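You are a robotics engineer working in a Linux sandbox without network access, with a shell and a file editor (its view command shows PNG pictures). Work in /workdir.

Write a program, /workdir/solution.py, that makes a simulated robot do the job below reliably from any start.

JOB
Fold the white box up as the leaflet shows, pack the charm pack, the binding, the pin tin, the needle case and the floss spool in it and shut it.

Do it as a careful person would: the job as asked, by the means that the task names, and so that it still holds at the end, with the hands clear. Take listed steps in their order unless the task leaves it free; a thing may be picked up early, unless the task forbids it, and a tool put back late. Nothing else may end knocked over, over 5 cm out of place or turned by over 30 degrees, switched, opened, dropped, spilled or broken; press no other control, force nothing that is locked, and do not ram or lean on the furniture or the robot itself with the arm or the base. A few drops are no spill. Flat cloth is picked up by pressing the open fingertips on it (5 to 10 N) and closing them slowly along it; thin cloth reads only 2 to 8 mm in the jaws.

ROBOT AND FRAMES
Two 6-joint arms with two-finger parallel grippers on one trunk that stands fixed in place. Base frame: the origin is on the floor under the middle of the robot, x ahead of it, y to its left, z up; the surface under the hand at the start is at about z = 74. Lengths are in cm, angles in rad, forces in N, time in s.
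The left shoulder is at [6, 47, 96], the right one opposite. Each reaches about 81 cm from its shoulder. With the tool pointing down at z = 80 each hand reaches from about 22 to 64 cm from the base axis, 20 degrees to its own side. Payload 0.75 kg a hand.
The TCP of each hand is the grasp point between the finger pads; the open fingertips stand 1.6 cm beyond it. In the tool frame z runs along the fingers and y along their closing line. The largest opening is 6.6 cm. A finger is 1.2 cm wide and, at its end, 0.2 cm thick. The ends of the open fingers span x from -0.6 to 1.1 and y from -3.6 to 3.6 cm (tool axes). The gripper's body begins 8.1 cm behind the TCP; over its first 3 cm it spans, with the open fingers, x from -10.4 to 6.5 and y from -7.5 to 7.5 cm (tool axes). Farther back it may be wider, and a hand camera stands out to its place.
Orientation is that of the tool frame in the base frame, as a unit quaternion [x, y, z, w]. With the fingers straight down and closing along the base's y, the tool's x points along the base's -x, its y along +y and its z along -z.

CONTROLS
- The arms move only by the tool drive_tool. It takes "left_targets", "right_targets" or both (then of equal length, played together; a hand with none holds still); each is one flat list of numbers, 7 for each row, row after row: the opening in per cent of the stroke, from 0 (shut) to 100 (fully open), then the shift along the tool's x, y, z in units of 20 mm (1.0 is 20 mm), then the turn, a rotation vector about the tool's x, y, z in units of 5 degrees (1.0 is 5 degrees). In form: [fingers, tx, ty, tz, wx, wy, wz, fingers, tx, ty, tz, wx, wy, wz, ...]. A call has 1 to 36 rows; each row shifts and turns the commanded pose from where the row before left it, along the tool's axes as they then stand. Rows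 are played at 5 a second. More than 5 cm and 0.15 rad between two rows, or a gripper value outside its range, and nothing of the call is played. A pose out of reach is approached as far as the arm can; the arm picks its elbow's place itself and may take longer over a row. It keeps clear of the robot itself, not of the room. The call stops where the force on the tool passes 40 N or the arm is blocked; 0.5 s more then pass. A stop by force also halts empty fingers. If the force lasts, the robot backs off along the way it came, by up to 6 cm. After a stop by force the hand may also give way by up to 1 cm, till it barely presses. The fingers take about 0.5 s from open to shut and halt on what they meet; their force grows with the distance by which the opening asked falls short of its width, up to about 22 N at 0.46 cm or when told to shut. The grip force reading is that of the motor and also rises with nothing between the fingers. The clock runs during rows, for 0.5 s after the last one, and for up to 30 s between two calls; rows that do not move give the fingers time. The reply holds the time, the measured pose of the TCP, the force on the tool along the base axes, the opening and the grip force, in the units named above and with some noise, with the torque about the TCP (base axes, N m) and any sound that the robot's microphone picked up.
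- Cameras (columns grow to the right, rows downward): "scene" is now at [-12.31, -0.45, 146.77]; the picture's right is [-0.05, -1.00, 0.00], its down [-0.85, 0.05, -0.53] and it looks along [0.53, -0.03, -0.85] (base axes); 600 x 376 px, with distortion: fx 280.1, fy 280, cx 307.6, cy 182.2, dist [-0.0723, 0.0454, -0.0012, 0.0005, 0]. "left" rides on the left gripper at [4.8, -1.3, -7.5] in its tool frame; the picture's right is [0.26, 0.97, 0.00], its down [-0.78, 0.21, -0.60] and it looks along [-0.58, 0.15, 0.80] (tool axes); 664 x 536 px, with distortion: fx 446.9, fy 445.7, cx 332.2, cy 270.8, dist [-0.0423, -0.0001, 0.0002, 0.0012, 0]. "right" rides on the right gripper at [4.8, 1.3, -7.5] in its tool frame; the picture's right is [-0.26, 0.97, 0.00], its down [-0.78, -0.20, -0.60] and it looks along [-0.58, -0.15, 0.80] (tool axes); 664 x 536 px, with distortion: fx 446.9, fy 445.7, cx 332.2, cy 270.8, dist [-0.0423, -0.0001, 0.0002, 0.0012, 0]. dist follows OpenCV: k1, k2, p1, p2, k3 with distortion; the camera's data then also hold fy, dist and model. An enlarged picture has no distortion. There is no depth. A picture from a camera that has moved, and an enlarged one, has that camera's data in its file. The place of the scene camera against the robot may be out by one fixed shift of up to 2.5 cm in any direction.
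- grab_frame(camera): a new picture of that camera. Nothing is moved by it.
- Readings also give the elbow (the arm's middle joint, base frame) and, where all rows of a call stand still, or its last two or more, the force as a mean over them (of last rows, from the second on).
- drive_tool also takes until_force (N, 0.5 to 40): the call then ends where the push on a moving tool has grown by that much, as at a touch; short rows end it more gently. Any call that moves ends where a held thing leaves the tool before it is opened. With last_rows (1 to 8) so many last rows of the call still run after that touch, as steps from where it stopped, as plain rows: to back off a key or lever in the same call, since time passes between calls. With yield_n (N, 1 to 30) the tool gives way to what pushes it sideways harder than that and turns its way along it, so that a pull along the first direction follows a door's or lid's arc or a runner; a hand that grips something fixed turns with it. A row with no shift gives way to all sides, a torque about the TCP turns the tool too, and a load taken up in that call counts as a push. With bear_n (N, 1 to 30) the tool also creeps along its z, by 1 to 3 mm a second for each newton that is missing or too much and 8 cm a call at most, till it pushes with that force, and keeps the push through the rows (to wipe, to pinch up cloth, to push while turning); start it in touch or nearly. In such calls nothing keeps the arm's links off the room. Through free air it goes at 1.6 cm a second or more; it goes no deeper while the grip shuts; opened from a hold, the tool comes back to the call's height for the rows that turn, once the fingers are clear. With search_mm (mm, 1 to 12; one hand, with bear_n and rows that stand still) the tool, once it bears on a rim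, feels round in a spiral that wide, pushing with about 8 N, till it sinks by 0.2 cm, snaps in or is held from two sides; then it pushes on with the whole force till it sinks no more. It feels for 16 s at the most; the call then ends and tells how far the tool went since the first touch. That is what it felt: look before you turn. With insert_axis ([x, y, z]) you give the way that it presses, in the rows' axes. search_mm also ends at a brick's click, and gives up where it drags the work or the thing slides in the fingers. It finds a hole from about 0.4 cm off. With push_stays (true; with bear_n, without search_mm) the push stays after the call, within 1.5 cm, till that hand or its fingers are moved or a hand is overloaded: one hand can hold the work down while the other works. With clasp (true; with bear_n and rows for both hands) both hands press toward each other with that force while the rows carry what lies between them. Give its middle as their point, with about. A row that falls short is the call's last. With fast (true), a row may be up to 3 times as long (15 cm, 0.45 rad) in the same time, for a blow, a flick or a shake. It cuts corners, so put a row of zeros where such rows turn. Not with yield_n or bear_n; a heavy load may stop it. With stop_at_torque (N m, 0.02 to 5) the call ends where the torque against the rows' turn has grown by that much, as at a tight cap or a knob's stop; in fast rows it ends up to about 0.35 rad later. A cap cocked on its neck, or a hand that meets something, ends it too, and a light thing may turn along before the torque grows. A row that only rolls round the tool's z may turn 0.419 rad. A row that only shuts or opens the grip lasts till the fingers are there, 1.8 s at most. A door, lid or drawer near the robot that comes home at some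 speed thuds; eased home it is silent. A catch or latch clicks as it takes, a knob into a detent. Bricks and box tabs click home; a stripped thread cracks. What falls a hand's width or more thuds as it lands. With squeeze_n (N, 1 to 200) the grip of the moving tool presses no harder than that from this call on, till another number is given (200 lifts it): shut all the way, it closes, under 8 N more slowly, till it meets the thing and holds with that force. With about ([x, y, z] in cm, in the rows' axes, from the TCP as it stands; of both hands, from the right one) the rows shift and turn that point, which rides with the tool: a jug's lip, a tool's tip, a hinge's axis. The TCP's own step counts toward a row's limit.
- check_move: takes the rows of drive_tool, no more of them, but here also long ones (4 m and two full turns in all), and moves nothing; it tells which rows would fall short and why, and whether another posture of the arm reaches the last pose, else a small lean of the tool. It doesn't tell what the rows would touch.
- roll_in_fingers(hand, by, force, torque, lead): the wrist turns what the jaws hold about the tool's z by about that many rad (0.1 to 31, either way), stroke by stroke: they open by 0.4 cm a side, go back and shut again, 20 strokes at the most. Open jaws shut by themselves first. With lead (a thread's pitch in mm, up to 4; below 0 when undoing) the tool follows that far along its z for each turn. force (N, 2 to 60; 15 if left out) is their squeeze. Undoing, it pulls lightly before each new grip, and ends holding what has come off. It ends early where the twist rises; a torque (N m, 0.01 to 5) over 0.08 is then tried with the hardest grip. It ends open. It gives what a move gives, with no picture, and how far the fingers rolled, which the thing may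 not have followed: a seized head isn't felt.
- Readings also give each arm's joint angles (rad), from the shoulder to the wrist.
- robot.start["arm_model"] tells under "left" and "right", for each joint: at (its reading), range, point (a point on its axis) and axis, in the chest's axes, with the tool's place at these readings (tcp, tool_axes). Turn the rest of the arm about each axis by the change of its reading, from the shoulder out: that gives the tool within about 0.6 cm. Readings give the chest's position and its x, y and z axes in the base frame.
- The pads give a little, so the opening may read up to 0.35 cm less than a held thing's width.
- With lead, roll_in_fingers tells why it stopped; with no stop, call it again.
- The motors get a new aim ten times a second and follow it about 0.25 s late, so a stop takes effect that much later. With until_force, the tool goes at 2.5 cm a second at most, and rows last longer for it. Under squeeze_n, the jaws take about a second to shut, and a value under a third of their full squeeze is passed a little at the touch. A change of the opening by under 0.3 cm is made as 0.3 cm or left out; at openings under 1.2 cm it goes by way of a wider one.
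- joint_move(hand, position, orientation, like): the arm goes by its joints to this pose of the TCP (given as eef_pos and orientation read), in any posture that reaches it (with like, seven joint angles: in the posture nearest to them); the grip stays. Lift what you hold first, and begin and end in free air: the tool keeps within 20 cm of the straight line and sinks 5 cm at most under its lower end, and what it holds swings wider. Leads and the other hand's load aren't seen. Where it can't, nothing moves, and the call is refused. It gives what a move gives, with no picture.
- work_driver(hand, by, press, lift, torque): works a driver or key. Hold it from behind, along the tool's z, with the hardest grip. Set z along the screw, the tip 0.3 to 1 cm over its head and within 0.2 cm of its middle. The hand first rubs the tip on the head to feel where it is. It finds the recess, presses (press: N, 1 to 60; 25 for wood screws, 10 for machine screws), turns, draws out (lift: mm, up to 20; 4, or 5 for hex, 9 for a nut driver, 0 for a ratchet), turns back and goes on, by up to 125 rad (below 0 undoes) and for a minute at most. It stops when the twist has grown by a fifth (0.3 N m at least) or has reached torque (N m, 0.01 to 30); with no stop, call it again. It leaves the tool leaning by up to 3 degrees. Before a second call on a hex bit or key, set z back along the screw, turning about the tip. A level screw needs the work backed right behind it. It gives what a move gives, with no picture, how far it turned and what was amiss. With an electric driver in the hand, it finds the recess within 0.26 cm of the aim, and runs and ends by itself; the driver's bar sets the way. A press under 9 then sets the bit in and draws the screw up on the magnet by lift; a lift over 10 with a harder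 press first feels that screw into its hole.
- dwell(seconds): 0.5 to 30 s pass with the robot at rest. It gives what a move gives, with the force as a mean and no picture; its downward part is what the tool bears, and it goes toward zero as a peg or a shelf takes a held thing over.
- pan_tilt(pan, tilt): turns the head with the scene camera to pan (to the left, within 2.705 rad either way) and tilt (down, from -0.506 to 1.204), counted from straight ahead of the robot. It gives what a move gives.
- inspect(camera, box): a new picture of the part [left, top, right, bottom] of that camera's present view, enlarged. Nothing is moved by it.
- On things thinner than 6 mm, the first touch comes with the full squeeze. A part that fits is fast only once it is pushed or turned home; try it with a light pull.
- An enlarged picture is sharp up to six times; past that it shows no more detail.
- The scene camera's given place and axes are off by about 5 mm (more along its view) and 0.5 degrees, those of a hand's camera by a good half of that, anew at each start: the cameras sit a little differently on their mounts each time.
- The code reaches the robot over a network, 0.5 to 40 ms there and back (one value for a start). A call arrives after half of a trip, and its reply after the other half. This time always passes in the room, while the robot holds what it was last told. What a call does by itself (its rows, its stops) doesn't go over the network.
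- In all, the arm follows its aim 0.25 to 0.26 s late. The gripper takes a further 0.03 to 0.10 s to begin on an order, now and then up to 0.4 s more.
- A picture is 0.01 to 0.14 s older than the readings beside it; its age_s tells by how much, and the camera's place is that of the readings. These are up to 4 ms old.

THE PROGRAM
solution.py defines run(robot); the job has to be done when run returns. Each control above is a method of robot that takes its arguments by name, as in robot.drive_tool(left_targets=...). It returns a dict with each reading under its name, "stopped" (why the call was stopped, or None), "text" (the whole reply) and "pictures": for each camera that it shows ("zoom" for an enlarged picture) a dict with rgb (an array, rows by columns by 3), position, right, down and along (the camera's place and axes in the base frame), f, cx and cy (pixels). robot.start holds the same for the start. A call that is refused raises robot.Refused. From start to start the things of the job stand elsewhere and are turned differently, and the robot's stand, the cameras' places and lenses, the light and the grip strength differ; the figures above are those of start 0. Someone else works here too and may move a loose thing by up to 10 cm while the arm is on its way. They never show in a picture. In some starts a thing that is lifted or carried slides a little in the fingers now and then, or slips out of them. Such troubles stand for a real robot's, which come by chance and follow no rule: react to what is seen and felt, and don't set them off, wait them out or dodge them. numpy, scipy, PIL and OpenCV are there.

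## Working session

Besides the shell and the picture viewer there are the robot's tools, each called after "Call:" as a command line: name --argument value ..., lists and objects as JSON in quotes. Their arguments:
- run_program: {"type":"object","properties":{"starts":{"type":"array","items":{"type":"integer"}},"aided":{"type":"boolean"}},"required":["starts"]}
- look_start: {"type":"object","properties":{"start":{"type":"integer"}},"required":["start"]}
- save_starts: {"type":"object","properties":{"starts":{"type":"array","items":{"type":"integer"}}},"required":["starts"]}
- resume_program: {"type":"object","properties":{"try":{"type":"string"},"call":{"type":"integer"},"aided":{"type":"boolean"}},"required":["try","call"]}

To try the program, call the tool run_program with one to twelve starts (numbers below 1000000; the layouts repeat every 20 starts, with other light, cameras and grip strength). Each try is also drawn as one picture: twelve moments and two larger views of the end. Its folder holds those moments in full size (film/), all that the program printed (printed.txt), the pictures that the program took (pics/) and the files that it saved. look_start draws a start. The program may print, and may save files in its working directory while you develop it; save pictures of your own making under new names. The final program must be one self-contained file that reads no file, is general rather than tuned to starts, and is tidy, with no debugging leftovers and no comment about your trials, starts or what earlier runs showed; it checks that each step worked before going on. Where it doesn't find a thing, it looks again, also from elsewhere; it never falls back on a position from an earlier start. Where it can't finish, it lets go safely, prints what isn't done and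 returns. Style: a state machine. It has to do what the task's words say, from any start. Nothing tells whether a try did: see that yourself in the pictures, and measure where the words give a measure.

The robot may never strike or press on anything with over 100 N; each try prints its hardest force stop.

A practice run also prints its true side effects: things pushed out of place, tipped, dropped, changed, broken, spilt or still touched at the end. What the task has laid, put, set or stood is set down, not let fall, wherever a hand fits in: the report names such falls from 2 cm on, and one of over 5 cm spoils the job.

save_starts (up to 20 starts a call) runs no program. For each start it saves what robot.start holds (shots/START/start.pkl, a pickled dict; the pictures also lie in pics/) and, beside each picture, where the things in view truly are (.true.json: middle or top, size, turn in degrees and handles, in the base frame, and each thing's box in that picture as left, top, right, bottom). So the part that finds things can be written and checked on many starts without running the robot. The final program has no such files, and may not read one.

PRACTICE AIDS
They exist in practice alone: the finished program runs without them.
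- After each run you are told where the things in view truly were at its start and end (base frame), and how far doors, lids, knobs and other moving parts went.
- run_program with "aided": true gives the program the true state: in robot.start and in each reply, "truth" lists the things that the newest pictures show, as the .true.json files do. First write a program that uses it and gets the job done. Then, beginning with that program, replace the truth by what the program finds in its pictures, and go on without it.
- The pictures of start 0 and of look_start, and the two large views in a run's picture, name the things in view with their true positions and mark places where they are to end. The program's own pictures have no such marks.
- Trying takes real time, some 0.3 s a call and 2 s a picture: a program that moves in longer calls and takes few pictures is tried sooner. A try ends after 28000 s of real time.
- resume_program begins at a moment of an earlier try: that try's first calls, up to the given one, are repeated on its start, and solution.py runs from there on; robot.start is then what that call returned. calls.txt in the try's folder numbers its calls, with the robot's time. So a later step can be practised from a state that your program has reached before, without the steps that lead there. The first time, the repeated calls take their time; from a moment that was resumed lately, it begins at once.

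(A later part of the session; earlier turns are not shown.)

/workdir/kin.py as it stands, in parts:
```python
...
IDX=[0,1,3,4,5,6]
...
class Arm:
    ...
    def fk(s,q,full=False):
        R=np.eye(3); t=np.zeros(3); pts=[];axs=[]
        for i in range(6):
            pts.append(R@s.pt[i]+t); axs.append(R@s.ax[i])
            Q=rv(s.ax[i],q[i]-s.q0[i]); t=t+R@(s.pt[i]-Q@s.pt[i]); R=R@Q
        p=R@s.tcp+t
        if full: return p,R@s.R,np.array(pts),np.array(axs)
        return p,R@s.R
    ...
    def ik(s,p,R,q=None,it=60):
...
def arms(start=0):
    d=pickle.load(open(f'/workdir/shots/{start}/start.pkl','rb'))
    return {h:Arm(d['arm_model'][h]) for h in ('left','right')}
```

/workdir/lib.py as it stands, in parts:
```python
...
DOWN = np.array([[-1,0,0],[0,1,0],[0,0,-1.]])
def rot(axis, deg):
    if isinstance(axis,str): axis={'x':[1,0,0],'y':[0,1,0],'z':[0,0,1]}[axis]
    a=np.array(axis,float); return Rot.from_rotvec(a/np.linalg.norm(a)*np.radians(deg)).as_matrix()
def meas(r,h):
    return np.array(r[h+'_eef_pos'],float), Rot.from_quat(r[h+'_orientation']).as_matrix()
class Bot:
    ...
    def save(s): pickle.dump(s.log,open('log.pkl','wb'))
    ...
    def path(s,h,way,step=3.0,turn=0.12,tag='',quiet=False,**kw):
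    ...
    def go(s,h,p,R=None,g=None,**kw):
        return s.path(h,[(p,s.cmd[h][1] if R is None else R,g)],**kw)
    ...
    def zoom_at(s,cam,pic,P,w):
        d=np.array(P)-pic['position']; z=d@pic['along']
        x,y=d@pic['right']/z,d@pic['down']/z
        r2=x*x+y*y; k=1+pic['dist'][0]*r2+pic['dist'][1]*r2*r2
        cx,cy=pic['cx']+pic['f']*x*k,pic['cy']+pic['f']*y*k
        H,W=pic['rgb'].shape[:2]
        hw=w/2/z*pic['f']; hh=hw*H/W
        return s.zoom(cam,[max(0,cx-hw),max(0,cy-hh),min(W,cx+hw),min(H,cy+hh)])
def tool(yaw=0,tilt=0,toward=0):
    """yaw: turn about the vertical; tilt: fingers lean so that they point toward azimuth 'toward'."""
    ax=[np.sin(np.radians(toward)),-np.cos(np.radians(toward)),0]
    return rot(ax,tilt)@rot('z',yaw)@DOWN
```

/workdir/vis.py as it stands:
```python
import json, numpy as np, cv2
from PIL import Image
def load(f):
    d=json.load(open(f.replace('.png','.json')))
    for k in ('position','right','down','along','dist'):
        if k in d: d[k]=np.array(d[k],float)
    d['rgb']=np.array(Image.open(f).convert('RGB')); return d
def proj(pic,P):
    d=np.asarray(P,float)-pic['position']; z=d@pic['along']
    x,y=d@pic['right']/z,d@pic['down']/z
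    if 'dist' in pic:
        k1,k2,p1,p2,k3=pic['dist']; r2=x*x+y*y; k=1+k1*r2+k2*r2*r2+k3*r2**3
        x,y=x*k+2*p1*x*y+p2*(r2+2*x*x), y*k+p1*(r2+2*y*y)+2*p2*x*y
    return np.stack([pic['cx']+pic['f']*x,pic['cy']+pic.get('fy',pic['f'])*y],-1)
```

```bash
cd /workdir; cat > flat.py <<'EOF'
from vis import *
from scipy.spatial.transform import Rotation as Rot
from scipy.ndimage import map_coordinates, gaussian_filter
# half outline (u>0), counter-clockwise chains; card lies to the left of the direction of travel
HALF=[[(0,-19.6),(3.2,-19.6),(3.35,-19.88),(6.55,-19.88),(6.7,-19.6),(8.55,-19.6),(8.9,-14.5)],
      [(9.45,-15.2),(12.7,-15.2),(13.75,-13.2),(13.75,-9.3)],[(13.95,-9.3),(13.95,9.3)],[(13.75,9.3),(13.75,12.85),(12.7,14.78),(9.45,14.78)],
      [(8.75,15.1),(10.1,15.7),(11.1,16.9),(12.65,19.4),(12.65,30.35),(8.75,31.9)],[(8.15,32.6),(7.0,36.5),(0,36.5)],
      [(3.2,-9.18),(3.2,-8.7),(6.85,-8.7),(6.85,-9.18),(3.2,-9.18)]]
def samples(half=HALF,step=0.5):
    P=[];N=[];I=[];k=0
    for ch in half:
        for a,b in zip(ch[:-1],ch[1:]):
            a=np.array(a);b=np.array(b);L=np.linalg.norm(b-a);d=(b-a)/L
            if L>1:
                for t in np.linspace(0.3,L-0.3,max(2,int(L/step))):
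                    for s in (1,-1):
                        P.append((a+d*t)*[s,1]);N.append(np.array([d[1],-d[0]])*[s,1]);I.append((k,t/L,s))
            k+=1
    P=np.c_[P,np.full(len(P),0.3)];N=np.c_[N,np.zeros(len(N))]
    return P,N,np.array(I)
def moved(pic,x):
    R=Rot.from_rotvec(x[3:6]).as_matrix(); q=dict(pic); q['position']=pic['position']+x[:3]
    for k in ('right','down','along'): q[k]=R@pic[k]
    return q
def feature(rgb):
    f=rgb.astype(np.float32); return gaussian_filter(f[...,2],0.7)
def search(pic,F,P,N,rad):
    q=proj(pic,P); T=np.cross(N,[0,0,1]); t=proj(pic,P+0.05*T)-q; t/=np.linalg.norm(t,axis=1)[:,None]
    n=np.c_[t[:,1],-t[:,0]]; n*=np.sign(((proj(pic,P+0.05*N)-q)*n).sum(1))[:,None]
    H,W=F.shape; z=(P-pic['position'])@pic['along']
    ok=(q[:,0]>4)&(q[:,0]<W-5)&(q[:,1]>4)&(q[:,1]<H-5)&(z>3)
    d=(P-pic['position']); ok&=z>0.6*np.linalg.norm(d,axis=1)
    s=np.arange(-rad-3,rad+3.01,0.5)
    v=0
    for o in (-1.5,0,1.5):
        pts=q[:,None]+s[None,:,None]*n[:,None]+o*t[:,None]
        v=v+map_coordinates(F,[pts[...,1],pts[...,0]],order=1,mode='nearest')/3
    g=(v[:,4:-8]-v[:,8:-4])
    far=v[:,12:]; ins=v[:,:-12]
    lev=np.percentile(F,90)
    g=np.where((ins>0.6*lev),g,0)
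    j=np.clip(g.argmax(1),1,g.shape[1]-2); r=np.arange(len(j))
    a,b,c=g[r,j-1],g[r,j],g[r,j+1]
    off=s[6:-6][j]+0.5*np.clip(0.5*(a-c)/np.minimum(a-2*b+c,-1e-6),-1,1)
    pf=q+(off+9)[:,None]*n
    ok&=(b>0.06*lev)&(map_coordinates(F,[pf[:,1],pf[:,0]],order=1,mode='nearest')>0.3*lev)
    return q+off[:,None]*n,n,ok
def fit(pic,P,N,x0=None,rads=(40,30,20,12,6,4,3,3)):
    F=feature(pic['rgb']); x=np.zeros(6) if x0 is None else x0.copy()
    for rad in rads:
        m,n,ok=search(moved(pic,x),F,P,N,rad)
        if ok.sum()<10: return x,0,9,(m,n,ok)
        f=lambda x:((proj(moved(pic,x),P[ok])-m[ok])*n[ok]).sum(1)
        for it in range(6):
            r=f(x); J=np.array([(f(x+1e-4*e)-r)/1e-4 for e in np.eye(6)]).T
            w=1/(1+(r/(0.2*rad))**2)**2
            L=np.diag(np.r_[[1/1.0]*3,[1/0.06]*3]**2)*(0.15*rad)**2
            x=x-np.linalg.solve(J.T@(J*w[:,None])+L,J.T@(w*r)+L@x)
    r=f(x); inl=np.abs(r)<1.5
    return x,inl.sum(),np.sqrt(np.mean(r[inl]**2)),(m,n,ok)
def draw(pic,P):
    im=pic['rgb'].copy()
    z=(P-pic['position'])@pic['along']; d=np.linalg.norm(P-pic['position'],axis=1)
    for x,y in proj(pic,P[z>0.6*d]): cv2.circle(im,(int(round(x)),int(round(y))),1,(255,0,0),-1)
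    return im
def boxpose(s):
    T={}
    for c in ['scene','left','right']:
        for t in json.load(open(f'/workdir/shots/{s%20}/pics/000_{c}.true.json'))['things']: T[t['name'][10:]]=t
    M={'':(0,0),'left side':(-11.55,0),'front wall':(0,-12.07),'inner wall':(0,-17.5),'back wall':(0,12.07),'left back ear':(-11.55,12.02),'left front ear':(-11.55,-12.23),'right side':(11.55,0),'wall top':(0,-14.8)}
    A=np.array([M[k] for k in M if k in T]);B=np.array([T[k]['centre'][:2] for k in M if k in T])
    a=A-A.mean(0);b=B-B.mean(0); th=np.arctan2((a[:,0]*b[:,1]-a[:,1]*b[:,0]).sum(),(a*b).sum())
    R=Rot.from_rotvec([0,0,th]).as_matrix(); return np.r_[B.mean(0)-R[:2,:2]@A.mean(0),74.0],R
EOF
cat > t.py <<'EOF'
from flat import *
import glob,pickle,sys
np.set_printoptions(precision=2,suppress=True,linewidth=150)
P0,N0,I=samples()
out={}
for s in (0,3,6):
    c,R=boxpose(s); P=P0@R.T+c;N=N0@R.T
    log=[l for l in pickle.load(open(f'runs/004_start{s}/log.pkl','rb')) if l[0].startswith(('pic','zoom'))]
    fs=sorted(glob.glob(f'runs/004_start{s}/pics/*.png'))[3:]
    ims=[]
    mv=[l for l in pickle.load(open(f'runs/004_start{s}/log.pkl','rb'))]
    last=None;rd=[]
    for l in mv:
        if l[0].startswith(('pic','zoom')): rd.append(last)
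        else: last=l[1]
    for f,r in zip(fs,rd):
        pic=load(f); x,n,rms,d=fit(pic,P,N)
        h=f.split('_')[-1][:-4]
        if h in('left','right'):
            tcp=np.array(r[h+'_eef_pos']); dt=x[:3]+(Rot.from_rotvec(x[3:]).as_matrix()-np.eye(3))@(tcp-pic['position'])
            print(s,f[-13:-4],tcp.round(0),n,round(rms,2),'dtcp',dt,'rot',np.degrees(x[3:]))
        else: print(s,f[-13:-4],n,round(rms,2),x[:3],np.degrees(x[3:]))
        ims.append(cv2.resize(draw(moved(pic,x),P),(332,268),interpolation=cv2.INTER_AREA))
        out[f]=(x,n,rms,r)
    Image.fromarray(np.vstack([np.hstack(ims[i:i+6]) for i in range(0,24,6)])).save(f'v/f{s}.png')
pickle.dump(out,open('fits4.pkl','wb'))
EOF
python3 t.py
```

```text
0 004_scene 328 0.22 [-1.84  0.82  0.63] [-0.36 -1.1  -3.14]
0 /005_zoom 205 0.2 [-1.3   0.88  0.51] [-0.31 -1.02 -3.1 ]
0 /006_zoom 186 0.32 [-1.14  0.96  0.96] [-0.31 -0.75 -3.21]
0 /008_left [33. 45. 92.] 110 0.34 dtcp [ 1.41 -2.98  0.13] rot [ 3.2   1.02 -3.23]
0 /010_left [33. 25. 95.] 133 0.37 dtcp [ 0.27 -2.67  0.12] rot [ 2.81 -1.05 -2.99]
0 /013_left [30. 25. 85.] 129 0.34 dtcp [ 0.31 -2.81  0.24] rot [ 2.43 -0.54 -3.91]
0 /015_left [40. 12. 84.] 88 0.29 dtcp [-0.64 -3.16  0.24] rot [ 3.1  -1.49 -2.79]
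0 /017_left [48. 20. 84.] 85 0.22 dtcp [-0.18 -3.57  0.4 ] rot [ 3.69 -1.04 -2.51]
0 /020_left [43. 35. 84.] 112 0.51 dtcp [ 0.87 -3.41  0.17] rot [ 2.98 -0.15 -3.68]
0 /022_left [45. 30. 90.] 101 0.36 dtcp [ 0.68 -3.7   0.79] rot [ 3.29 -2.73 -2.59]
0 /024_left [50. 25. 84.] 120 0.3 dtcp [ 0.5  -3.69  0.32] rot [ 3.28 -0.53 -2.99]
0 /027_left [40. 20. 84.] 62 0.2 dtcp [-0.07 -3.14  0.49] rot [ 5.24 -0.73 -3.94]
0 /029_left [35. 20. 84.] 134 0.35 dtcp [ 0.27 -3.2   0.33] rot [ 2.08 -0.41 -3.66]
0 /032_left [40. 10. 84.] 64 0.34 dtcp [-0.07 -1.6  -0.86] rot [ 2.51  1.58 -2.85]
0 /034_left [40. 10. 84.] 150 0.24 dtcp [-0.17 -3.79  0.67] rot [ 2.04 -3.06 -2.03]
0 /037_left [40. 30. 84.] 35 0.54 dtcp [-0.19 -0.67 -0.18] rot [ 2.42  1.19 -3.37]
0 /039_left [33. 25. 94.] 133 0.39 dtcp [ 0.29 -2.7   0.07] rot [ 2.66 -1.03 -3.11]
0 043_right [30. -0. 95.] 230 0.25 dtcp [-1.16 -2.08 -0.22] rot [-0.38 -4.17 -3.36]
0 045_right [35.  3. 86.] 273 0.4 dtcp [-1.06 -2.26 -0.01] rot [-0.29 -3.74 -2.71]
0 047_right [40.  8. 86.] 199 0.29 dtcp [-1.07 -2.6   0.16] rot [-0.23 -3.41 -2.46]
0 049_right [40. 14. 84.] 158 0.24 dtcp [-0.96 -2.7   0.06] rot [-0.46 -3.31 -2.55]
0 052_right [40. 14. 84.] 63 0.47 dtcp [-0.54 -0.42 -0.44] rot [-0.6  -3.21 -2.28]
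0 054_right [30. 12. 83.] 165 0.28 dtcp [-1.42 -2.05 -0.23] rot [-0.04 -3.35 -2.09]
0 056_right [30. -0. 94.] 228 0.26 dtcp [-1.15 -2.04 -0.23] rot [-0.38 -4.16 -3.32]
3 004_scene 295 0.24 [-1.72 -3.    0.04] [-0.23 -0.77 -1.46]
3 /005_zoom 169 0.13 [-0.9  -3.34  0.32] [-0.08 -0.42 -1.18]
3 /006_zoom 135 0.28 [-1.62 -1.78  0.05] [-0.64 -0.8  -1.77]
3 /008_left [33. 45. 92.] 77 0.19 dtcp [ 0.31 -2.92 -0.18] rot [ 0.93 -0.42 -3.98]
3 /010_left [33. 25. 95.] 84 0.25 dtcp [-0.92 -2.44  0.71] rot [ 0.38 -0.45 -3.98]
3 /013_left [30. 25. 85.] 46 0.51 dtcp [-0.79 -0.06 -0.08] rot [ 1.06  0.47 -1.55]
3 /015_left [40. 12. 84.] 20 0.74 dtcp [-0.44  0.5   0.92] rot [-6.48  1.52  3.  ]
3 /017_left [48. 20. 84.] 84 0.21 dtcp [ 0.22 -3.27  0.05] rot [ 1.53 -0.75 -3.57]
3 /020_left [43. 35. 84.] 131 0.34 dtcp [ 0.69 -3.02  0.02] rot [ 1.14 -0.6  -4.07]
3 /022_left [45. 30. 90.] 75 0.25 dtcp [ 0.85 -3.07  0.1 ] rot [ 0.43  0.21 -3.98]
3 /024_left [50. 25. 84.] 119 0.25 dtcp [ 0.86 -3.58 -0.1 ] rot [ 1.03 -0.59 -4.14]
3 /027_left [40. 20. 84.] 67 0.22 dtcp [-0.07 -2.96  0.02] rot [ 0.35 -0.39 -3.98]
3 /029_left [35. 20. 84.] 103 0.26 dtcp [-0.31 -3.82 -0.01] rot [ 0.2  -0.73 -4.2 ]
3 /032_left [40. 10. 84.] 76 0.29 dtcp [-0.28 -3.97  0.15] rot [-0.09 -0.6  -3.89]
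3 /034_left [40. 10. 84.] 164 0.25 dtcp [-0.41 -3.98 -0.16] rot [ 0.02 -0.21 -3.42]
3 /037_left [40. 30. 84.] 104 0.43 dtcp [-0.38 -3.26 -0.24] rot [ 1.1  -1.15 -3.81]
3 /039_left [33. 25. 94.] 62 0.18 dtcp [-0.79 -1.8   0.03] rot [-0.02 -0.87 -4.29]
3 043_right [30. -0. 95.] 210 0.27 dtcp [-0.87 -1.96 -0.58] rot [ 2.08 -2.5   3.11]
3 045_right [35.  3. 87.] 270 0.37 dtcp [-0.85 -2.01 -0.19] rot [ 1.52 -3.06  3.05]
3 047_right [40.  8. 86.] 175 0.27 dtcp [-0.85 -2.31  0.23] rot [ 0.66 -4.22  2.57]
3 049_right [40. 14. 84.] 110 0.24 dtcp [-0.9  -2.77  0.59] rot [ 0.25 -5.33  0.95]
3 052_right [40. 14. 84.] 58 0.14 dtcp [-0.82 -0.76  0.26] rot [-0.73 -5.17 -0.53]
3 054_right [30. 12. 83.] 169 0.25 dtcp [-0.65 -2.34  0.17] rot [ 1.65 -4.35  2.51]
3 056_right [30.  0. 94.] 205 0.28 dtcp [-0.83 -1.91 -0.59] rot [ 2.17 -2.41  3.05]
6 004_scene 44 0.6 [ 0.24 -0.13 -0.22] [ 1.21  1.98 -0.86]
6 /005_zoom 6 0.77 [ 0.27 -0.19 -0.17] [-0.6  -0.49 -0.02]
6 /006_zoom 0 9 [-0.01 -0.03 -0.03] [-0.96 -0.3   0.62]
6 /008_left [33. 45. 92.] 7 0.76 dtcp [-0.16 -0.05 -0.07] rot [-1.99 -0.25  1.99]
6 /010_left [33. 25. 95.] 29 0.78 dtcp [0.93 0.44 0.28] rot [ 4.48 -3.23 -3.62]
6 /013_left [30. 25. 85.] 20 0.68 dtcp [ 0.44 -0.42 -0.  ] rot [-0.53 -2.31 -2.1 ]
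6 /015_left [40. 12. 84.] 10 0.85 dtcp [0.41 1.43 0.04] rot [ 1.24 -1.9   0.68]
6 /017_left [48. 20. 84.] 12 0.62 dtcp [1.05 0.61 0.16] rot [ 0.85 -3.65 -0.34]
6 /020_left [43. 35. 84.] 12 0.58 dtcp [ 0.63  0.54 -0.73] rot [-0.44  3.27  0.99]
6 /022_left [45. 30. 90.] 0 9 dtcp [0. 0. 0.] rot [0. 0. 0.]
6 /024_left [50. 25. 84.] 11 0.48 dtcp [-0.08  0.32 -0.69] rot [ 2.53  0.45 -1.75]
6 /027_left [40. 20. 84.] 0 9 dtcp [ 0.49 -0.08 -0.05] rot [-0.31 -2.07 -1.13]
6 /029_left [35. 20. 84.] 0 9 dtcp [0. 0. 0.] rot [0. 0. 0.]
6 /032_left [40. 10. 84.] 0 9 dtcp [0. 0. 0.] rot [0. 0. 0.]
6 /034_left [40. 10. 84.] 0 9 dtcp [0. 0. 0.] rot [0. 0. 0.]
6 /037_left [40. 30. 84.] 15 0.8 dtcp [-0.23 -0.42 -1.53] rot [ 2.61 -2.31 -7.44]
6 /039_left [33. 25. 94.] 33 0.79 dtcp [-0.02  0.1   0.64] rot [ 4.05 -3.49 -3.29]
6 043_right [30. -0. 95.] 22 0.67 dtcp [-0.84  1.34 -0.95] rot [ 4.23  2.9  -3.92]
6 045_right [35.  3. 86.] 17 0.55 dtcp [ 0.57  2.37 -0.01] rot [-3.32 -1.7  -1.43]
6 047_right [40.  8. 86.] 19 0.51 dtcp [-1.09  0.05 -1.25] rot [-0.49 -1.27 -1.25]
6 049_right [40. 14. 84.] 21 0.52 dtcp [-0.31 -0.27 -0.14] rot [-3.77 -5.85  0.12]
6 052_right [40. 14. 84.] 12 0.71 dtcp [ 0.68  0.71 -0.05] rot [ 0.54 -1.33  0.77]
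6 054_right [30. 12. 82.] 21 0.67 dtcp [ 0.27 -0.6   0.42] rot [-2.41 -2.07 -2.38]
6 056_right [30. -0. 94.] 15 0.64 dtcp [-0.93  0.36 -0.8 ] rot [ 5.41  4.12 -5.09]
```

View /workdir/v/f0.png

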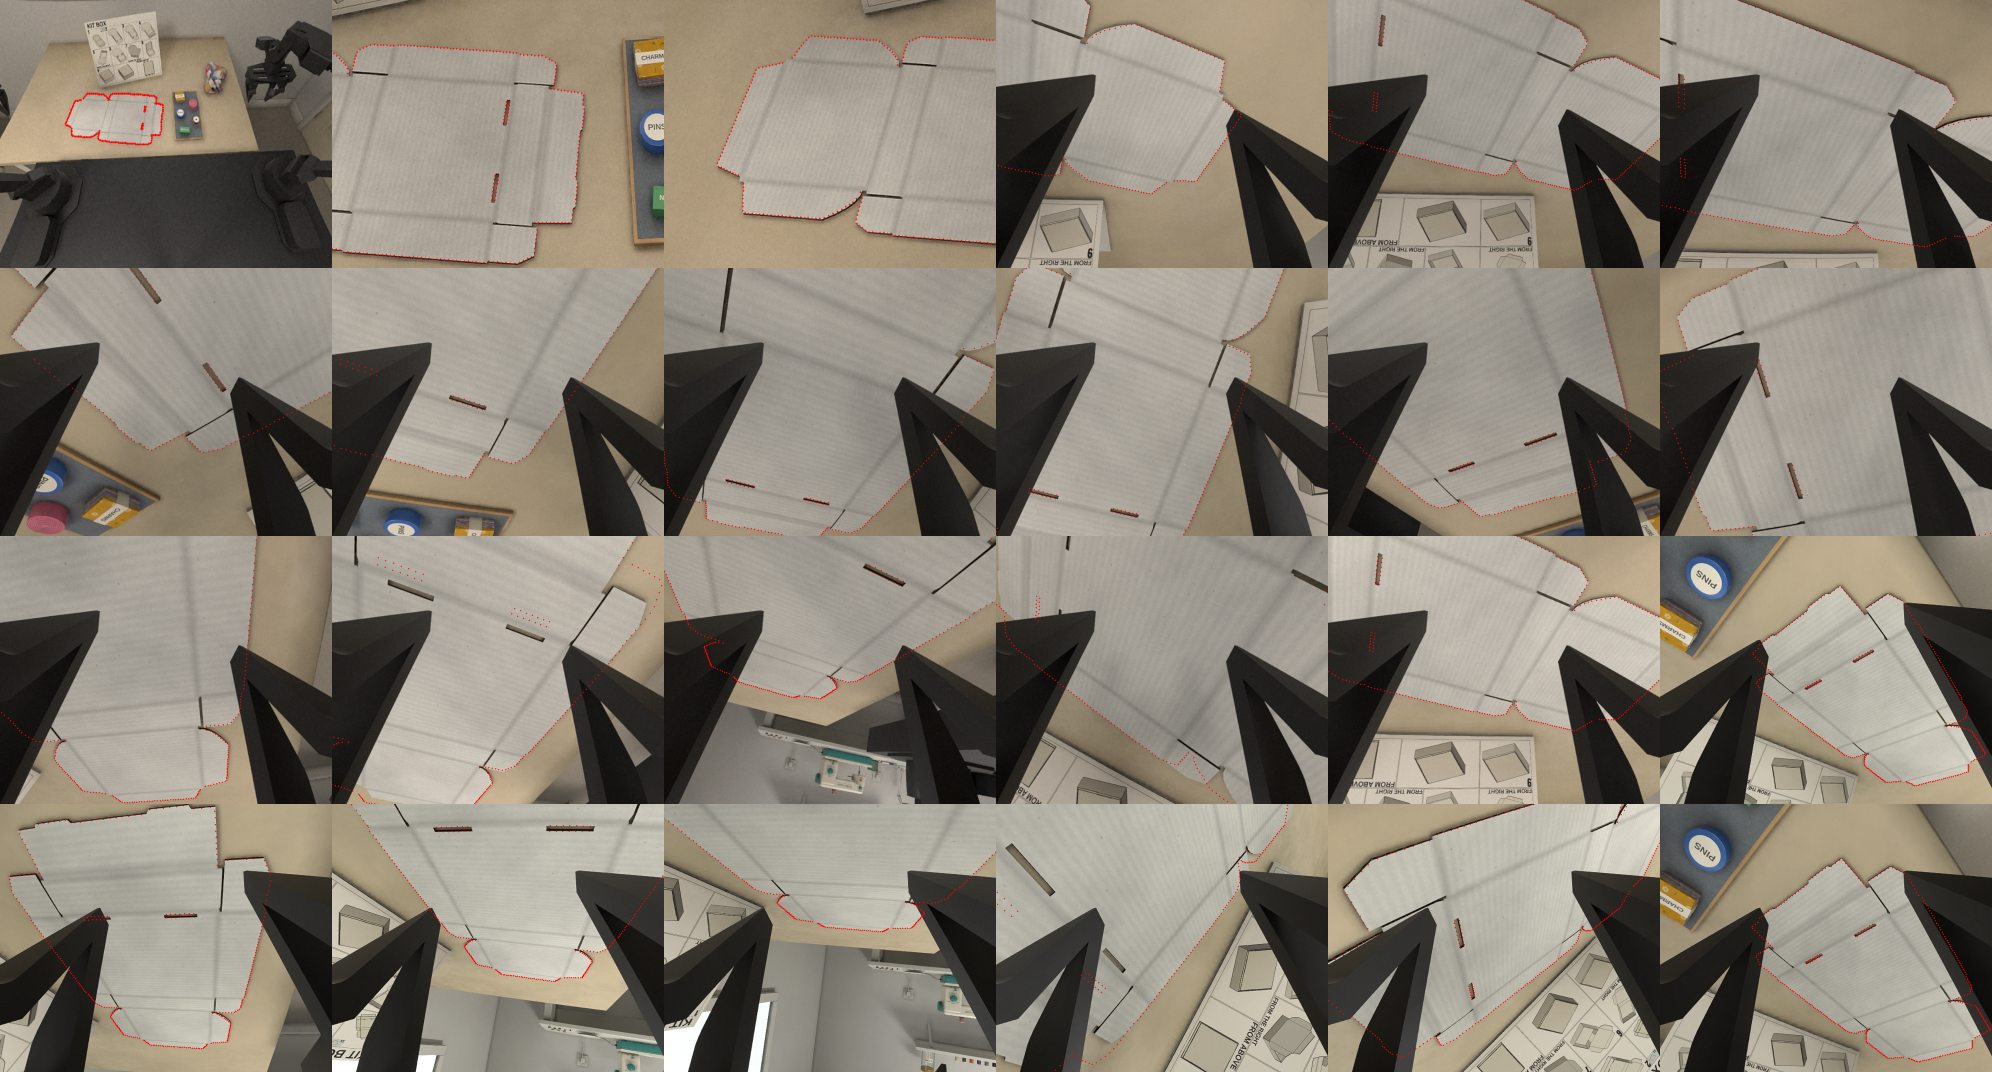

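```bash
cd /workdir; sed -i "s/T\[t\['name'\]\[10:\]\]=t/T[t['name'].replace('white box','').strip()]=t/" flat.py; python3 t.py | awk '{print}' | sed 's/dtcp//; s/rot//' | cut -c1-100
```

```text
0 004_scene 328 0.22 [-0.69  0.77  0.62] [-0.33 -1.13  0.54]
0 /005_zoom 205 0.2 [-0.14  0.86  0.51] [-0.27 -1.03  0.59]
0 /006_zoom 186 0.32 [0.01 0.94 0.96] [-0.29 -0.76  0.48]
0 /008_left [33. 45. 92.] 110 0.34  [-0.21 -0.    0.13]  [3.17 1.12 0.46]
0 /010_left [33. 25. 95.] 133 0.37  [-0.09  0.26  0.12]  [ 2.85 -0.95  0.7 ]
0 /013_left [30. 25. 85.] 129 0.34  [-0.03 -0.03  0.24]  [ 2.45 -0.46 -0.22]
0 /015_left [40. 12. 84.] 88 0.29  [-0.15  0.21  0.24]  [ 3.15 -1.39  0.89]
0 /017_left [48. 20. 84.] 85 0.22  [-0.18  0.3   0.39]  [ 3.73 -0.91  1.18]
0 /020_left [43. 35. 84.] 112 0.5  [-0.08  0.21  0.17]  [ 2.99 -0.04  0.01]
0 /022_left [45. 30. 90.] 101 0.36  [0.06 0.02 0.79]  [ 3.39 -2.6   1.1 ]
0 /024_left [50. 25. 84.] 120 0.3  [0.19 0.35 0.32]  [ 3.3  -0.42  0.69]
0 /027_left [40. 20. 84.] 62 0.2  [-0.07  0.26  0.49]  [ 5.27 -0.54 -0.27]
0 /029_left [35. 20. 84.] 130 0.26  [ 0.22 -0.26  0.23]  [ 2.32 -0.37 -0.03]
0 /032_left [40. 10. 84.] 133 0.41  [ 0.43 -0.12  0.26]  [ 2.49 -0.6   0.75]
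0 /034_left [40. 10. 84.] 150 0.24  [ 0.5  -0.38  0.67]  [ 2.13 -3.    1.65]
0 /037_left [40. 30. 84.] 73 0.34  [-1.25 -0.75 -0.22]  [ 2.3   1.15 -0.65]
0 /039_left [33. 25. 94.] 133 0.38  [-0.07  0.24  0.07]  [ 2.71 -0.94  0.58]
0 043_right [30. -0. 95.] 230 0.25  [ 0.08  0.63 -0.23]  [-0.25 -4.18  0.33]
0 045_right [35.  3. 86.] 273 0.4  [-0.04  0.77 -0.01]  [-0.17 -3.75  0.98]
0 047_right [40.  8. 86.] 199 0.29  [-0.34  0.72  0.16]  [-0.12 -3.41  1.23]
0 049_right [40. 14. 84.] 158 0.23  [-0.59  0.63  0.05]  [-0.35 -3.32  1.14]
0 052_right [40. 14. 84.] 124 0.2  [-0.94  0.53 -0.41]  [-0.81 -3.65  0.98]
0 054_right [30. 12. 83.] 165 0.28  [-0.95  0.61 -0.23]  [ 0.07 -3.35  1.6 ]
0 056_right [30. -0. 94.] 228 0.26  [ 0.08  0.68 -0.23]  [-0.25 -4.17  0.37]
3 004_scene 295 0.25 [-1.3  -0.99  0.  ] [-0.17 -0.77 -0.02]
3 /005_zoom 169 0.13 [-0.5  -1.22  0.31] [-0.07 -0.42  0.22]
3 /006_zoom 138 0.29 [-0.63 -0.8   0.44] [-0.3  -0.44  0.07]
3 /008_left [33. 45. 92.] 77 0.19  [-0.38  0.28 -0.16]  [ 1.05 -0.23 -2.47]
3 /010_left [33. 25. 95.] 106 0.15  [-0.77 -0.21 -0.14]  [ 1.52 -1.14 -1.92]
3 /013_left [30. 25. 85.] 99 0.26  [-0.49  0.21  0.16]  [ 0.45 -0.28 -2.74]
3 /015_left [40. 12. 84.] 79 0.19  [-0.11  0.4   0.07]  [ 1.32 -0.38 -2.43]
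3 /017_left [48. 20. 84.] 84 0.21  [0.07 0.36 0.06]  [ 1.56 -0.74 -2.16]
3 /020_left [43. 35. 84.] 131 0.33  [0.19 0.51 0.02]  [ 1.14 -0.59 -2.68]
3 /022_left [45. 30. 90.] 75 0.25  [0.46 0.5  0.1 ]  [ 0.45  0.22 -2.58]
3 /024_left [50. 25. 84.] 119 0.25  [ 0.61  0.11 -0.1 ]  [ 1.03 -0.57 -2.75]
3 /027_left [40. 20. 84.] 67 0.22  [-0.22  0.49  0.02]  [ 0.36 -0.4  -2.58]
3 /029_left [35. 20. 84.] 103 0.27  [-0.44 -0.51 -0.01]  [ 0.21 -0.73 -2.8 ]
3 /032_left [40. 10. 84.] 76 0.29  [-0.17 -0.54  0.15]  [-0.08 -0.6  -2.5 ]
3 /034_left [40. 10. 84.] 164 0.25  [-0.29 -0.54 -0.16]  [ 0.02 -0.21 -2.03]
3 /037_left [40. 30. 84.] 104 0.43  [-0.76  0.16 -0.23]  [ 1.12 -1.14 -2.41]
3 /039_left [33. 25. 94.] 104 0.15  [-0.74 -0.21 -0.16]  [ 1.28 -1.09 -1.94]
3 043_right [30. -0. 95.] 210 0.27  [-0.55  1.23 -0.58]  [ 2.11 -2.47  4.51]
3 045_right [35.  3. 87.] 270 0.37  [-0.61  1.29 -0.19]  [ 1.55 -3.04  4.44]
3 047_right [40.  8. 86.] 176 0.27  [-0.72  1.1   0.23]  [ 0.71 -4.21  3.97]
3 049_right [40. 14. 84.] 111 0.24  [-1.37  0.05  0.88]  [ 0.11 -5.48  1.8 ]
3 052_right [40. 14. 84.] 108 0.14  [-0.45  0.64  0.17]  [ 0.97 -5.36  3.01]
3 054_right [30. 12. 83.] 169 0.25  [-0.61  0.85  0.17]  [ 1.7  -4.33  3.9 ]
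3 056_right [30.  0. 94.] 205 0.28  [-0.52  1.27 -0.59]  [ 2.2  -2.39  4.44]
6 004_scene 328 0.21 [-0.35  1.04  0.78] [-0.17 -0.63 -0.16]
6 /005_zoom 209 0.21 [0.24 1.2  0.95] [-0.2  -0.41 -0.12]
6 /006_zoom 181 0.33 [0.42 1.5  1.51] [-0.33 -0.1  -0.28]
6 /008_left [33. 45. 92.] 116 0.42  [-0.2  -0.82 -0.21]  [-3.45  0.1  -0.75]
6 /010_left [33. 25. 95.] 149 0.41  [-0.64 -0.34 -0.26]  [-3.01  1.55 -1.27]
6 /013_left [30. 25. 85.] 127 0.3  [-0.33 -0.34 -0.12]  [-2.2  1.5 -0.1]
6 /015_left [40. 12. 84.] 73 0.25  [-0.62  0.11 -0.03]  [-1.82  2.01 -0.53]
6 /017_left [48. 20. 84.] 78 0.31  [-0.53  0.34  0.05]  [-2.32  1.73 -0.64]
6 /020_left [43. 35. 84.] 53 0.63  [-0.78  0.02 -0.07]  [-0.13  0.05  2.43]
6 /022_left [45. 30. 90.] 99 0.58  [-0.97  0.3  -0.33]  [-2.62  2.85 -0.43]
6 /024_left [50. 25. 84.] 97 0.41  [-0.12  0.62 -0.01]  [-2.51  1.45 -0.75]
6 /027_left [40. 20. 84.] 72 0.31  [-0.14 -0.28  0.87]  [-3.61  2.22 -0.77]
6 /029_left [35. 20. 84.] 93 0.36  [ 0.01 -0.19 -0.28]  [-2.06  1.26 -0.42]
6 /032_left [40. 10. 84.] 103 0.41  [ 0.3   0.   -0.08]  [-2.03  2.11 -0.98]
6 /034_left [40. 10. 84.] 148 0.26  [ 0.31  0.18 -0.21]  [-2.44  4.06 -1.1 ]
6 /037_left [40. 30. 84.] 71 0.44  [ 0.68 -1.36 -1.04]  [-0.61 -4.41  3.53]
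6 /039_left [33. 25. 94.] 151 0.36  [-0.59 -0.42 -0.25]  [-3.1   1.59 -1.19]
6 043_right [30. -0. 95.] 217 0.25  [ 0.04  0.54 -0.46]  [-0.92 -1.7  -3.82]
6 045_right [35.  3. 86.] 273 0.43  [-0.15  0.43 -0.3 ]  [-0.62 -0.95 -3.49]
6 047_right [40.  8. 86.] 186 0.26  [-0.3   0.33 -0.26]  [-0.15  0.43 -2.95]
6 049_right [40. 14. 84.] 139 0.24  [-0.44  0.37 -0.33]  [-0.15  1.29 -2.36]
6 052_right [40. 14. 84.] 109 0.3  [ 0.01  0.08 -0.55]  [ 0.11  0.96 -2.15]
6 054_right [30. 12. 82.] 152 0.24  [-0.02  0.17 -0.43]  [ 0.36  0.84 -2.18]
6 056_right [30. -0. 94.] 219 0.25  [ 0.07  0.58 -0.48]  [-0.89 -1.81 -3.85]
```

```bash
cd /workdir; cat > t2.py <<'EOF'
from flat import *
from kin import *
import pickle
from scipy.optimize import least_squares
np.set_printoptions(precision=2,suppress=True,linewidth=150)
fits=pickle.load(open('fits4.pkl','rb'))
P0,N0,I=samples()
def campose(pic): return pic['position'],Rot.from_matrix(np.array([pic['right'],pic['down'],pic['along']]).T).as_matrix()
def setpose(pic,p,R):
    q=dict(pic); q['position']=p; q['right'],q['down'],q['along']=R.T; return q
for s in (0,3,6):
    c,Rb=boxpose(s); P=P0@Rb.T+c;N=N0@Rb.T; A=arms(s)
    for h in ('left','right'):
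        D=[]
        for f,(x,n,rms,r) in fits.items():
            if f'start{s}/' in f and f.endswith(h+'.png') and n>60 and rms<0.52 and '037' not in f:
                pic=load(f); m,nn,ok=search(moved(pic,x),feature(pic['rgb']),P,N,3)
                q=np.array(r[h+'_joint angles'])[IDX]; p=np.array(r[h+'_eef_pos']); R=Rot.from_quat(r[h+'_orientation']).as_matrix()
                pf,Rf,pts,axs=A[h].fk(q,True)
                tau=np.array([axs[i]@sum(np.cross(pp-pts[i],[0,0,-mm]) for pp,mm,k in [((pts[1]+pts[2])/2,.8,1),((pts[2]+pts[4])/2,.9,2),((pts[4]+pf)/2,.9,4)] if k>=i) for i in range(6)])/30
                D.append((pic,x,m[ok],nn[ok],P[ok],q,p,R,tau,f))
        def pred(z,d):
            pic,x,m,nn,PP,q,p,R,tau,f=d
            p0,R0=A[h].fk(q); p1,R1=A[h].fk(q+z[:6]+z[12:18]*tau)
            dR=R1@R0.T; pt=p+p1-p0; Rt=dR@R
            cp,cR=campose(pic); lp=R.T@(cp-p)+z[6:9]; lR=Rot.from_rotvec(z[9:12]).as_matrix()@R.T@cR
            return setpose(pic,pt+Rt@lp,Rt@lR),pt
        sig=np.r_[[0.04]*6,[0.25]*3,[0.005]*3,1e-5,.02,.02,.02,.02,1e-5]
        def res(z):
            return np.concatenate([((proj(pred(z,d)[0],d[4])-d[2])*d[3]).sum(1)/10 for d in D]+[z/sig])
        o=least_squares(res,np.zeros(18),x_scale=sig); z=o.x
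        print(s,h,'dq',np.degrees(z[:6]),'mount',z[6:9],np.degrees(z[9:12]),'flex',np.degrees(z[13:17]))
        E=[]
        for d in D:
            pp,pt=pred(z,d); mv=moved(d[0],d[1]); a,Ra=campose(pp); b,Rb2=campose(mv)
            e=b+Rb2@Ra.T@(pt-a)-pt; E.append(np.r_[e,np.degrees(Rot.from_matrix(Rb2@Ra.T).as_rotvec())])
        E=np.array(E); print('   rms',np.sqrt((E**2).mean(0)),'max',np.abs(E).max(0), 'px',np.sqrt(np.mean(res(z)[:-18]**2))*10)
EOF
python3 t2.py
```

```text
Traceback (most recent call last):
  File "/workdir/t2.py", line 20, in <module>
    tau=np.array([axs[i]@sum(np.cross(pp-pts[i],[0,0,-mm]) for pp,mm,k in [((pts[1]+pts[2])/2,.8,1),((pts[2]+pts[4])/2,.9,2),((pts[4]+pf)/2,.9,4)] if k>=i) for i in range(6)])/30
                  ~~~~~~^~~~~~~~~~~~~~~~~~~~~~~~~~~~~~~~~~~~~~~~~~~~~~~~~~~~~~~~~~~~~~~~~~~~~~~~~~~~~~~~~~~~~~~~~~~~~~~~~~~~~~~~~~~~~~~~~~~~~~~~~~~~~~~~~~~
ValueError: matmul: Input operand 1 does not have enough dimensions (has 0, gufunc core with signature (n?,k),(k,m?)->(n?,m?) requires 1)
```

```bash
cd /workdir; sed -i 's/((pts\[4\]+pf)\/2,.9,4)/((pts[4]+pf)\/2,.9,5)/' t2.py; python3 t2.py
```

```text
0 left dq [ 0.94  1.25 -1.42 -2.98  1.52  2.69] mount [ 0.2  -0.06 -0.23] [ 0.06  0.19 -0.04] flex [-0.23  0.29 -0.03  0.35]
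   rms [0.17 0.15 0.12 0.44 0.4  0.24] max [0.35 0.39 0.27 1.2  0.85 0.59] px 1.0728830699234202
0 right dq [ 1.37  0.34 -0.09 -3.24 -2.11  1.01] mount [-0.03 -0.12 -0.19] [0.36 0.01 0.03] flex [-0.02  0.26  0.34 -0.13]
   rms [0.14 0.08 0.14 0.18 0.48 0.24] max [0.22 0.14 0.25 0.31 0.92 0.43] px 0.8922282308266011
3 left dq [ 0.52 -0.32 -0.29 -1.12 -0.1  -1.49] mount [0.45 0.18 0.  ] [ 0.01  0.38 -0.01] flex [0.11 0.25 0.9  0.11]
   rms [0.14 0.18 0.13 0.38 0.32 0.24] max [0.32 0.43 0.2  0.81 0.72 0.48] px 0.8128353324095839
3 right dq [ 1.03  0.14  0.56 -0.72 -4.21 -3.61] mount [-0.13  0.09  0.03] [ 0.12  0.28 -0.07] flex [-0.2   0.78  0.27  0.14]
   rms [0.35 0.29 0.24 0.25 0.45 0.41] max [0.81 0.76 0.51 0.53 0.68 0.85] px 1.0169077578480357
6 left dq [-1.41 -0.59  0.14  3.45  0.22 -3.74] mount [ 0.15 -0.27  0.21] [0.29 0.12 0.08] flex [ 0.12  0.07 -0.04 -0.38]
   rms [0.14 0.07 0.2  0.38 0.33 0.22] max [0.26 0.13 0.4  1.05 0.52 0.4 ] px 1.0643272901342542
6 right dq [ 0.41  1.16 -0.49 -1.57 -0.54  4.11] mount [-0.28  0.18 -0.19] [0.04 0.18 0.04] flex [-0.15  0.24  0.16  0.35]
   rms [0.12 0.09 0.11 0.16 0.34 0.19] max [0.22 0.15 0.18 0.26 0.59 0.24] px 0.7630063479684247
```

```bash
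cd /workdir; cat >> lib.py <<'EOF'
from kin import Arm, IDX
CAL={0:{'left':[0.94,1.25,-1.42,-2.98,1.52,2.69],'right':[1.37,0.34,-0.09,-3.24,-2.11,1.01]}}
SHORT={'left side':'Ls','right side':'Rs','front wall':'Fw','wall top':'Wt','inner wall':'Iw','back wall':'Bw','left front ear':'LF','right front ear':'RF','left back ear':'LB','right back ear':'RB','lid':'Lid','lid flap':'Tk','left lid wing':'LW','right lid wing':'RW'}
class Dev(Bot):
    """Works in true coordinates of the fingertip point (tool z + 1.6), in the frame of the box."""
    def __init__(s,robot,start=0,box=None):
        super().__init__(robot)
        am=pickle.load(open(f'/workdir/shots/{start}/start.pkl','rb'))['arm_model']
        s.arm={h:Arm(am[h]) for h in ('left','right')}
        s.dq={h:np.radians(CAL[start][h]) for h in s.arm}
        s.q={h:np.array(robot.start[h+'_joint angles'])[IDX] for h in s.arm}
        s.c,s.Rb=np.array([43.08,22.2,74.]),rot('z',-6.2)
        s.ang={}
    def tips(s,h,r=None):
        r=r or s.last; p,R=meas(r,h); q=np.array(r[h+'_joint angles'])[IDX]; A=s.arm[h]
        p0,R0=A.fk(q); p1,R1=A.fk(q+s.dq[h]); Rt=R1@R0.T@R
        return s.Rb.T@(p+p1-p0+1.6*Rt[:,2]-s.c), s.Rb.T@Rt
    def conv(s,h,p,R):
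        R=s.Rb@R; p=s.c+s.Rb@np.array(p,float)-1.6*R[:,2]; A=s.arm[h]
        q,e=A.ik(p,R,np.array(s.last[h+'_joint angles'])[IDX])
        if e>0.1: print('IK miss',h,p.round(1),round(e,2))
        p0,R0=A.fk(q); p1,R1=A.fk(q-s.dq[h])
        return p+p1-p0,R1@R0.T@R
    def mv(s,h,way,tag='',step=2.0,say=True,**kw):
        if not isinstance(way,list): way=[way]
        r=s.path(h,[s.conv(h,w[0],w[1])+tuple(w[2:]) for w in way],step=step,tag=tag,quiet=True,**kw)
        if say: s.tell(h,tag,r,way[-1][0])
        return r
    def settle(s,h,p,R,g=None,n=2,tag='',axes=(1,1,1),**kw):
        p=np.array(p,float); off=np.zeros(3)
        s.mv(h,(p,R,g),say=False,**kw)
        for i in range(n):
            e=(p-s.tips(h)[0])*axes
            if np.abs(e).max()<0.08: break
            off+=e; s.mv(h,(p+off,R,g),say=False)
        s.tell(h,tag,s.last,p); return off
    def tell(s,h,tag,r,aim=None):
        p,R=s.tips(h,r); F=s.Rb.T@np.array(r[h+'_contact_force'])
        snd=[l for l in r['text'].split('\n') if 'sound' in l or 'heard' in l]
        print(f"[{len(s.log)}] {tag} {h[0]} aim={np.round(aim,1) if aim is not None else ''} tip={np.round(p,2)} F={np.round(F).astype(int)} w={r[h+'_gripper_width']} {(r['stopped'] or '')[:60]} {snd or ''} | {s.truth(r)}")
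    def truth(s,r):
        out=''
        for t in r.get('truth') or []:
            n=t['name'][10:]
            if t['name']=='white box':
                d=s.Rb.T@(np.array(t['centre'])-s.c); s.tb=t
                dy=t['yaw']-np.degrees(np.arctan2(s.Rb[1,0],s.Rb[0,0]))
                if np.abs(d-[0,0,0.1]).max()>0.15 or abs(dy)>0.7 or t['tilt']: out+=f"box{np.round(d,1)} yaw{dy:.0f} tilt{t['tilt']} "
            elif t['name'].startswith('white box') and n in SHORT:
                s.ang[SHORT[n]]=t['now']
                if abs(t['now'])>0.5: out+=f"{SHORT[n]}={t['now']:.0f} "
        return out
    def rebox(s,r=None):
        r=r or s.last; T={t['name']:t for t in r['truth']}; t=T['white box']
        yaw=t['yaw']
        for n,k in (('front wall',180),('back wall',0),('left side',90),('right side',-90)):
            if 'white box '+n in T:
                d=np.array(T['white box '+n]['pivot'])-t['centre']
                y=np.degrees(np.arctan2(d[1],d[0]))-90-k; y=(y+180)%360-180
                yaw=0.5*(yaw+y) if abs(yaw-y)<2 else y; break
        s.c,s.Rb=np.r_[t['centre'][:2],74.],rot('z',yaw)
        print('box',s.c,round(yaw,1))
EOF
cat > solution.py <<'EOF'
import sys; sys.path.insert(0,'/workdir')
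from lib import *
np.set_printoptions(suppress=True)
def run(robot):
    b=Dev(robot)
    b.go('left',[35,16,100],DOWN,quiet=True,g=50)
    b.go('right',[35,-10,104],tool(90,54,90),quiet=True); b.pic('right')
    b.go('left',[35,16,100],tool(-90),quiet=True); b.pic('right')
    b.go('right',[35,-15,100],tool(90,30,90),quiet=True)
    b.go('left',[25,62,105],DOWN,quiet=True,g=0)
    sc=b.pic('scene')['pictures']['scene']
    RH=tool(90,50,70)
    b.settle('right',(1,-7,3),RH,0,tag='over')
    b.mv('right',((1,-7,-0.5),RH),step=0.5,tag='press')
    RL=tool(90,20,0)
    b.mv('left',((-16,3,15),RL),say=False)
    off=b.settle('left',(-15.5,3,1.5),RL,tag='over')
    b.mv('left',((-15.5,3,-0.5),RL),step=0.5,tag='down')
    b.mv('left',((-13.3,3,-0.3),RL),step=0.4,tag='push'); b.zoom_at('scene',sc,(30,24,77),30)
    b.pic('left')
    for a in (10,20,30,45):
        r=4.1; b.mv('left',((-9.15-r*np.cos(np.radians(a)),3,r*np.sin(np.radians(a))),RL),step=0.3,tag=f'arc{a}')
    b.zoom_at('scene',sc,(30,24,77),30); b.pic('left')
    b.mv('left',((-17,3,3),RL),step=1,tag='back')
    b.mv('left',((-17,3,13),RL),step=3,tag='back')
    b.zoom_at('scene',sc,(30,24,77),30)
    b.save()
EOF
```

```text
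(no output)
```

Call:
run_program --starts '[0]' --aided true

```text
start 0: the program ran to its end; ended at 41 s after 29 calls; force stops 0; side effects: kit box is still touched; picture: runs/005_start0/film.png
truly, at the start (base frame, cm): white box middle [43.1, 22.2, 74.1], turned -6.0 degrees; charm pack middle [52.4, -8.8, 75.7], turned -86.0 degrees; white box inside top [43.1, 22.4, 74.3], turned -6.0 degrees; binding middle [47.4, -16.4, 75.9], turned -90.0 degrees; pin tin middle [42.4, -8.4, 75.7], turned -90.0 degrees; needle case middle [33.4, -10.0, 75.6], turned -96.0 degrees; floss spool middle [37.9, -16.9, 76.0], turned -90.0 degrees; white box left side middle [31.6, 23.5, 74.1], turned to 0.0 degrees (shut 90.0, open 0.0); white box front wall middle [41.8, 10.2, 74.1], turned to -0.0 degrees (shut 90.0, open 0.0); white box wall top middle [41.5, 7.5, 74.1], turned to -0.0 degrees (shut 90.0, open 0.0); white box left front ear middle [30.3, 11.3, 74.1], turned to -0.0 degrees (shut 90.0, open 0.0); white box back wall middle [44.5, 34.2, 74.1], turned to -0.0 degrees (shut 90.0, open 0.0); white box right side middle [54.6, 20.9, 74.1], turned to 0.0 degrees (shut 90.0, open 0.0); white box inner wall middle [41.2, 4.8, 74.1], turned to 0.0 degrees (shut 90.0, open 0.0); white box left back ear middle [33.0, 35.4, 74.1], turned to 0.0 degrees (shut 90.0, open 0.0); white box right front ear middle [53.2, 8.8, 74.1], turned to -0.0 degrees (shut 90.0, open 0.0)
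truly, at the end (base frame, cm): white box middle [43.1, 22.2, 74.1], turned -6.0 degrees; charm pack middle [52.4, -8.8, 75.7], turned -86.0 degrees; white box inside top [43.1, 22.4, 74.3], turned -6.0 degrees; binding middle [47.4, -16.4, 75.9], turned -90.0 degrees; pin tin middle [42.4, -8.4, 75.7], turned -90.0 degrees; needle case middle [33.4, -10.0, 75.6], turned -96.0 degrees; floss spool middle [37.9, -16.9, 76.0], turned -90.0 degrees; white box front wall middle [41.8, 10.2, 74.1], turned to 0.0 degrees (shut 90.0, open 0.0); white box wall top middle [41.5, 7.5, 74.1], turned to -0.0 degrees (shut 90.0, open 0.0); white box inner wall middle [41.2, 4.8, 74.2], turned to -0.0 degrees (shut 90.0, open 0.0); white box right front ear middle [53.2, 8.8, 74.1], turned to 0.0 degrees (shut 90.0, open 0.0); white box left front ear middle [30.3, 11.3, 74.1], turned to 0.0 degrees (shut 90.0, open 0.0); white box right side middle [54.6, 20.9, 74.1], turned to 0.0 degrees (shut 90.0, open 0.0); white box left side middle [31.6, 23.5, 74.1], turned to 0.0 degrees (shut 90.0, open 0.0); white box back wall middle [44.5, 34.2, 74.1], turned to 0.0 degrees (shut 90.0, open 0.0); white box right back ear middle [55.9, 32.9, 74.2], turned to 0.0 degrees (shut 90.0, open 0.0)
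truly, parts that move: white box left side turns from 90 (shut) to 0 (open) degrees: 0 at the start, 0 to 0 on the way, 0 at the end; white box front wall turns from 90 (shut) to 0 (open) degrees: -0 at the start, -0 to -0 on the way, 0 at the end; white box wall top turns from 90 (shut) to 0 (open) degrees: -0 at the start, -0 to -0 on the way, -0 at the end; white box left front ear turns from 90 (shut) to 0 (open) degrees: -0 at the start, -0 to -0 on the way, 0 at the end; white box back wall turns from 90 (shut) to 0 (open) degrees: -0 at the start, -0 to -0 on the way, 0 at the end; white box right side turns from 90 (shut) to 0 (open) degrees: 0 at the start, 0 to 0 on the way, 0 at the end; white box inner wall turns from 90 (shut) to 0 (open) degrees: 0 at the start, 0 to 0 on the way, -0 at the end; white box left back ear turns from 90 (shut) to 0 (open) degrees: 0 at the start, 0 to 0 on the way, 0 at the end
[11] over r aim=[ 1. -7.  3.] tip=[ 0.97 -6.75  3.2 ] F=[2 2 0] w=0.0   | 
[12] press r aim=[ 1.  -7.  -0.5] tip=[ 1.16 -6.31  0.99] F=[-5 -6 10] w=0.0   | 
IK miss left [27.5 26.9 77. ] 7.0
IK miss left [27.2 27.3 74. ] 15.93
IK miss left [27.1 27.5 71.7] 22.9
[16] over l aim=[-15.5   3.    1.5] tip=[-15.26   2.95   3.47] F=[-1  0  4] w=0.0   | 
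IK miss left [27.5 26.9 75. ] 12.23
[17] down l aim=[-15.5   3.   -0.5] tip=[-15.28   2.8    6.21] F=[-1 -1 -6] w=0.0   | 
IK miss left [29.6 26.7 75.2] 8.73
[18] push l aim=[-13.3   3.   -0.3] tip=[-12.99   2.53   6.82] F=[-5  3  0] w=0.0   | 
IK miss left [29.7 26.7 76.2] 6.05
[21] arc10 l aim=[-13.2   3.    0.7] tip=[-12.96   2.72   7.34] F=[-1  0 -6] w=0.0   | 
IK miss left [29.9 26.6 76.9] 4.22
[22] arc20 l aim=[-13.    3.    1.4] tip=[-12.77   2.71   8.03] F=[-2 -1 -6] w=0.0   | 
IK miss left [30.2 26.6 77.6] 2.47
[23] arc30 l aim=[-12.7   3.    2. ] tip=[-12.51   2.71   8.64] F=[-1 -1 -6] w=0.0   | 
IK miss left [30.9 26.5 78.4] 0.11
[24] arc45 l aim=[-12.    3.    2.9] tip=[-11.77   2.66   9.45] F=[-1 -1 -5] w=0.0   | 
IK miss left [26.  27.1 78.5] 5.21
[27] back l aim=[-17   3   3] tip=[-16.     2.65  10.07] F=[ 6 -4 -3] w=0.0   | 
[28] back l aim=[-17   3  13] tip=[-16.39   3.03  19.55] F=[-1 -2 -5] w=0.0   |
```

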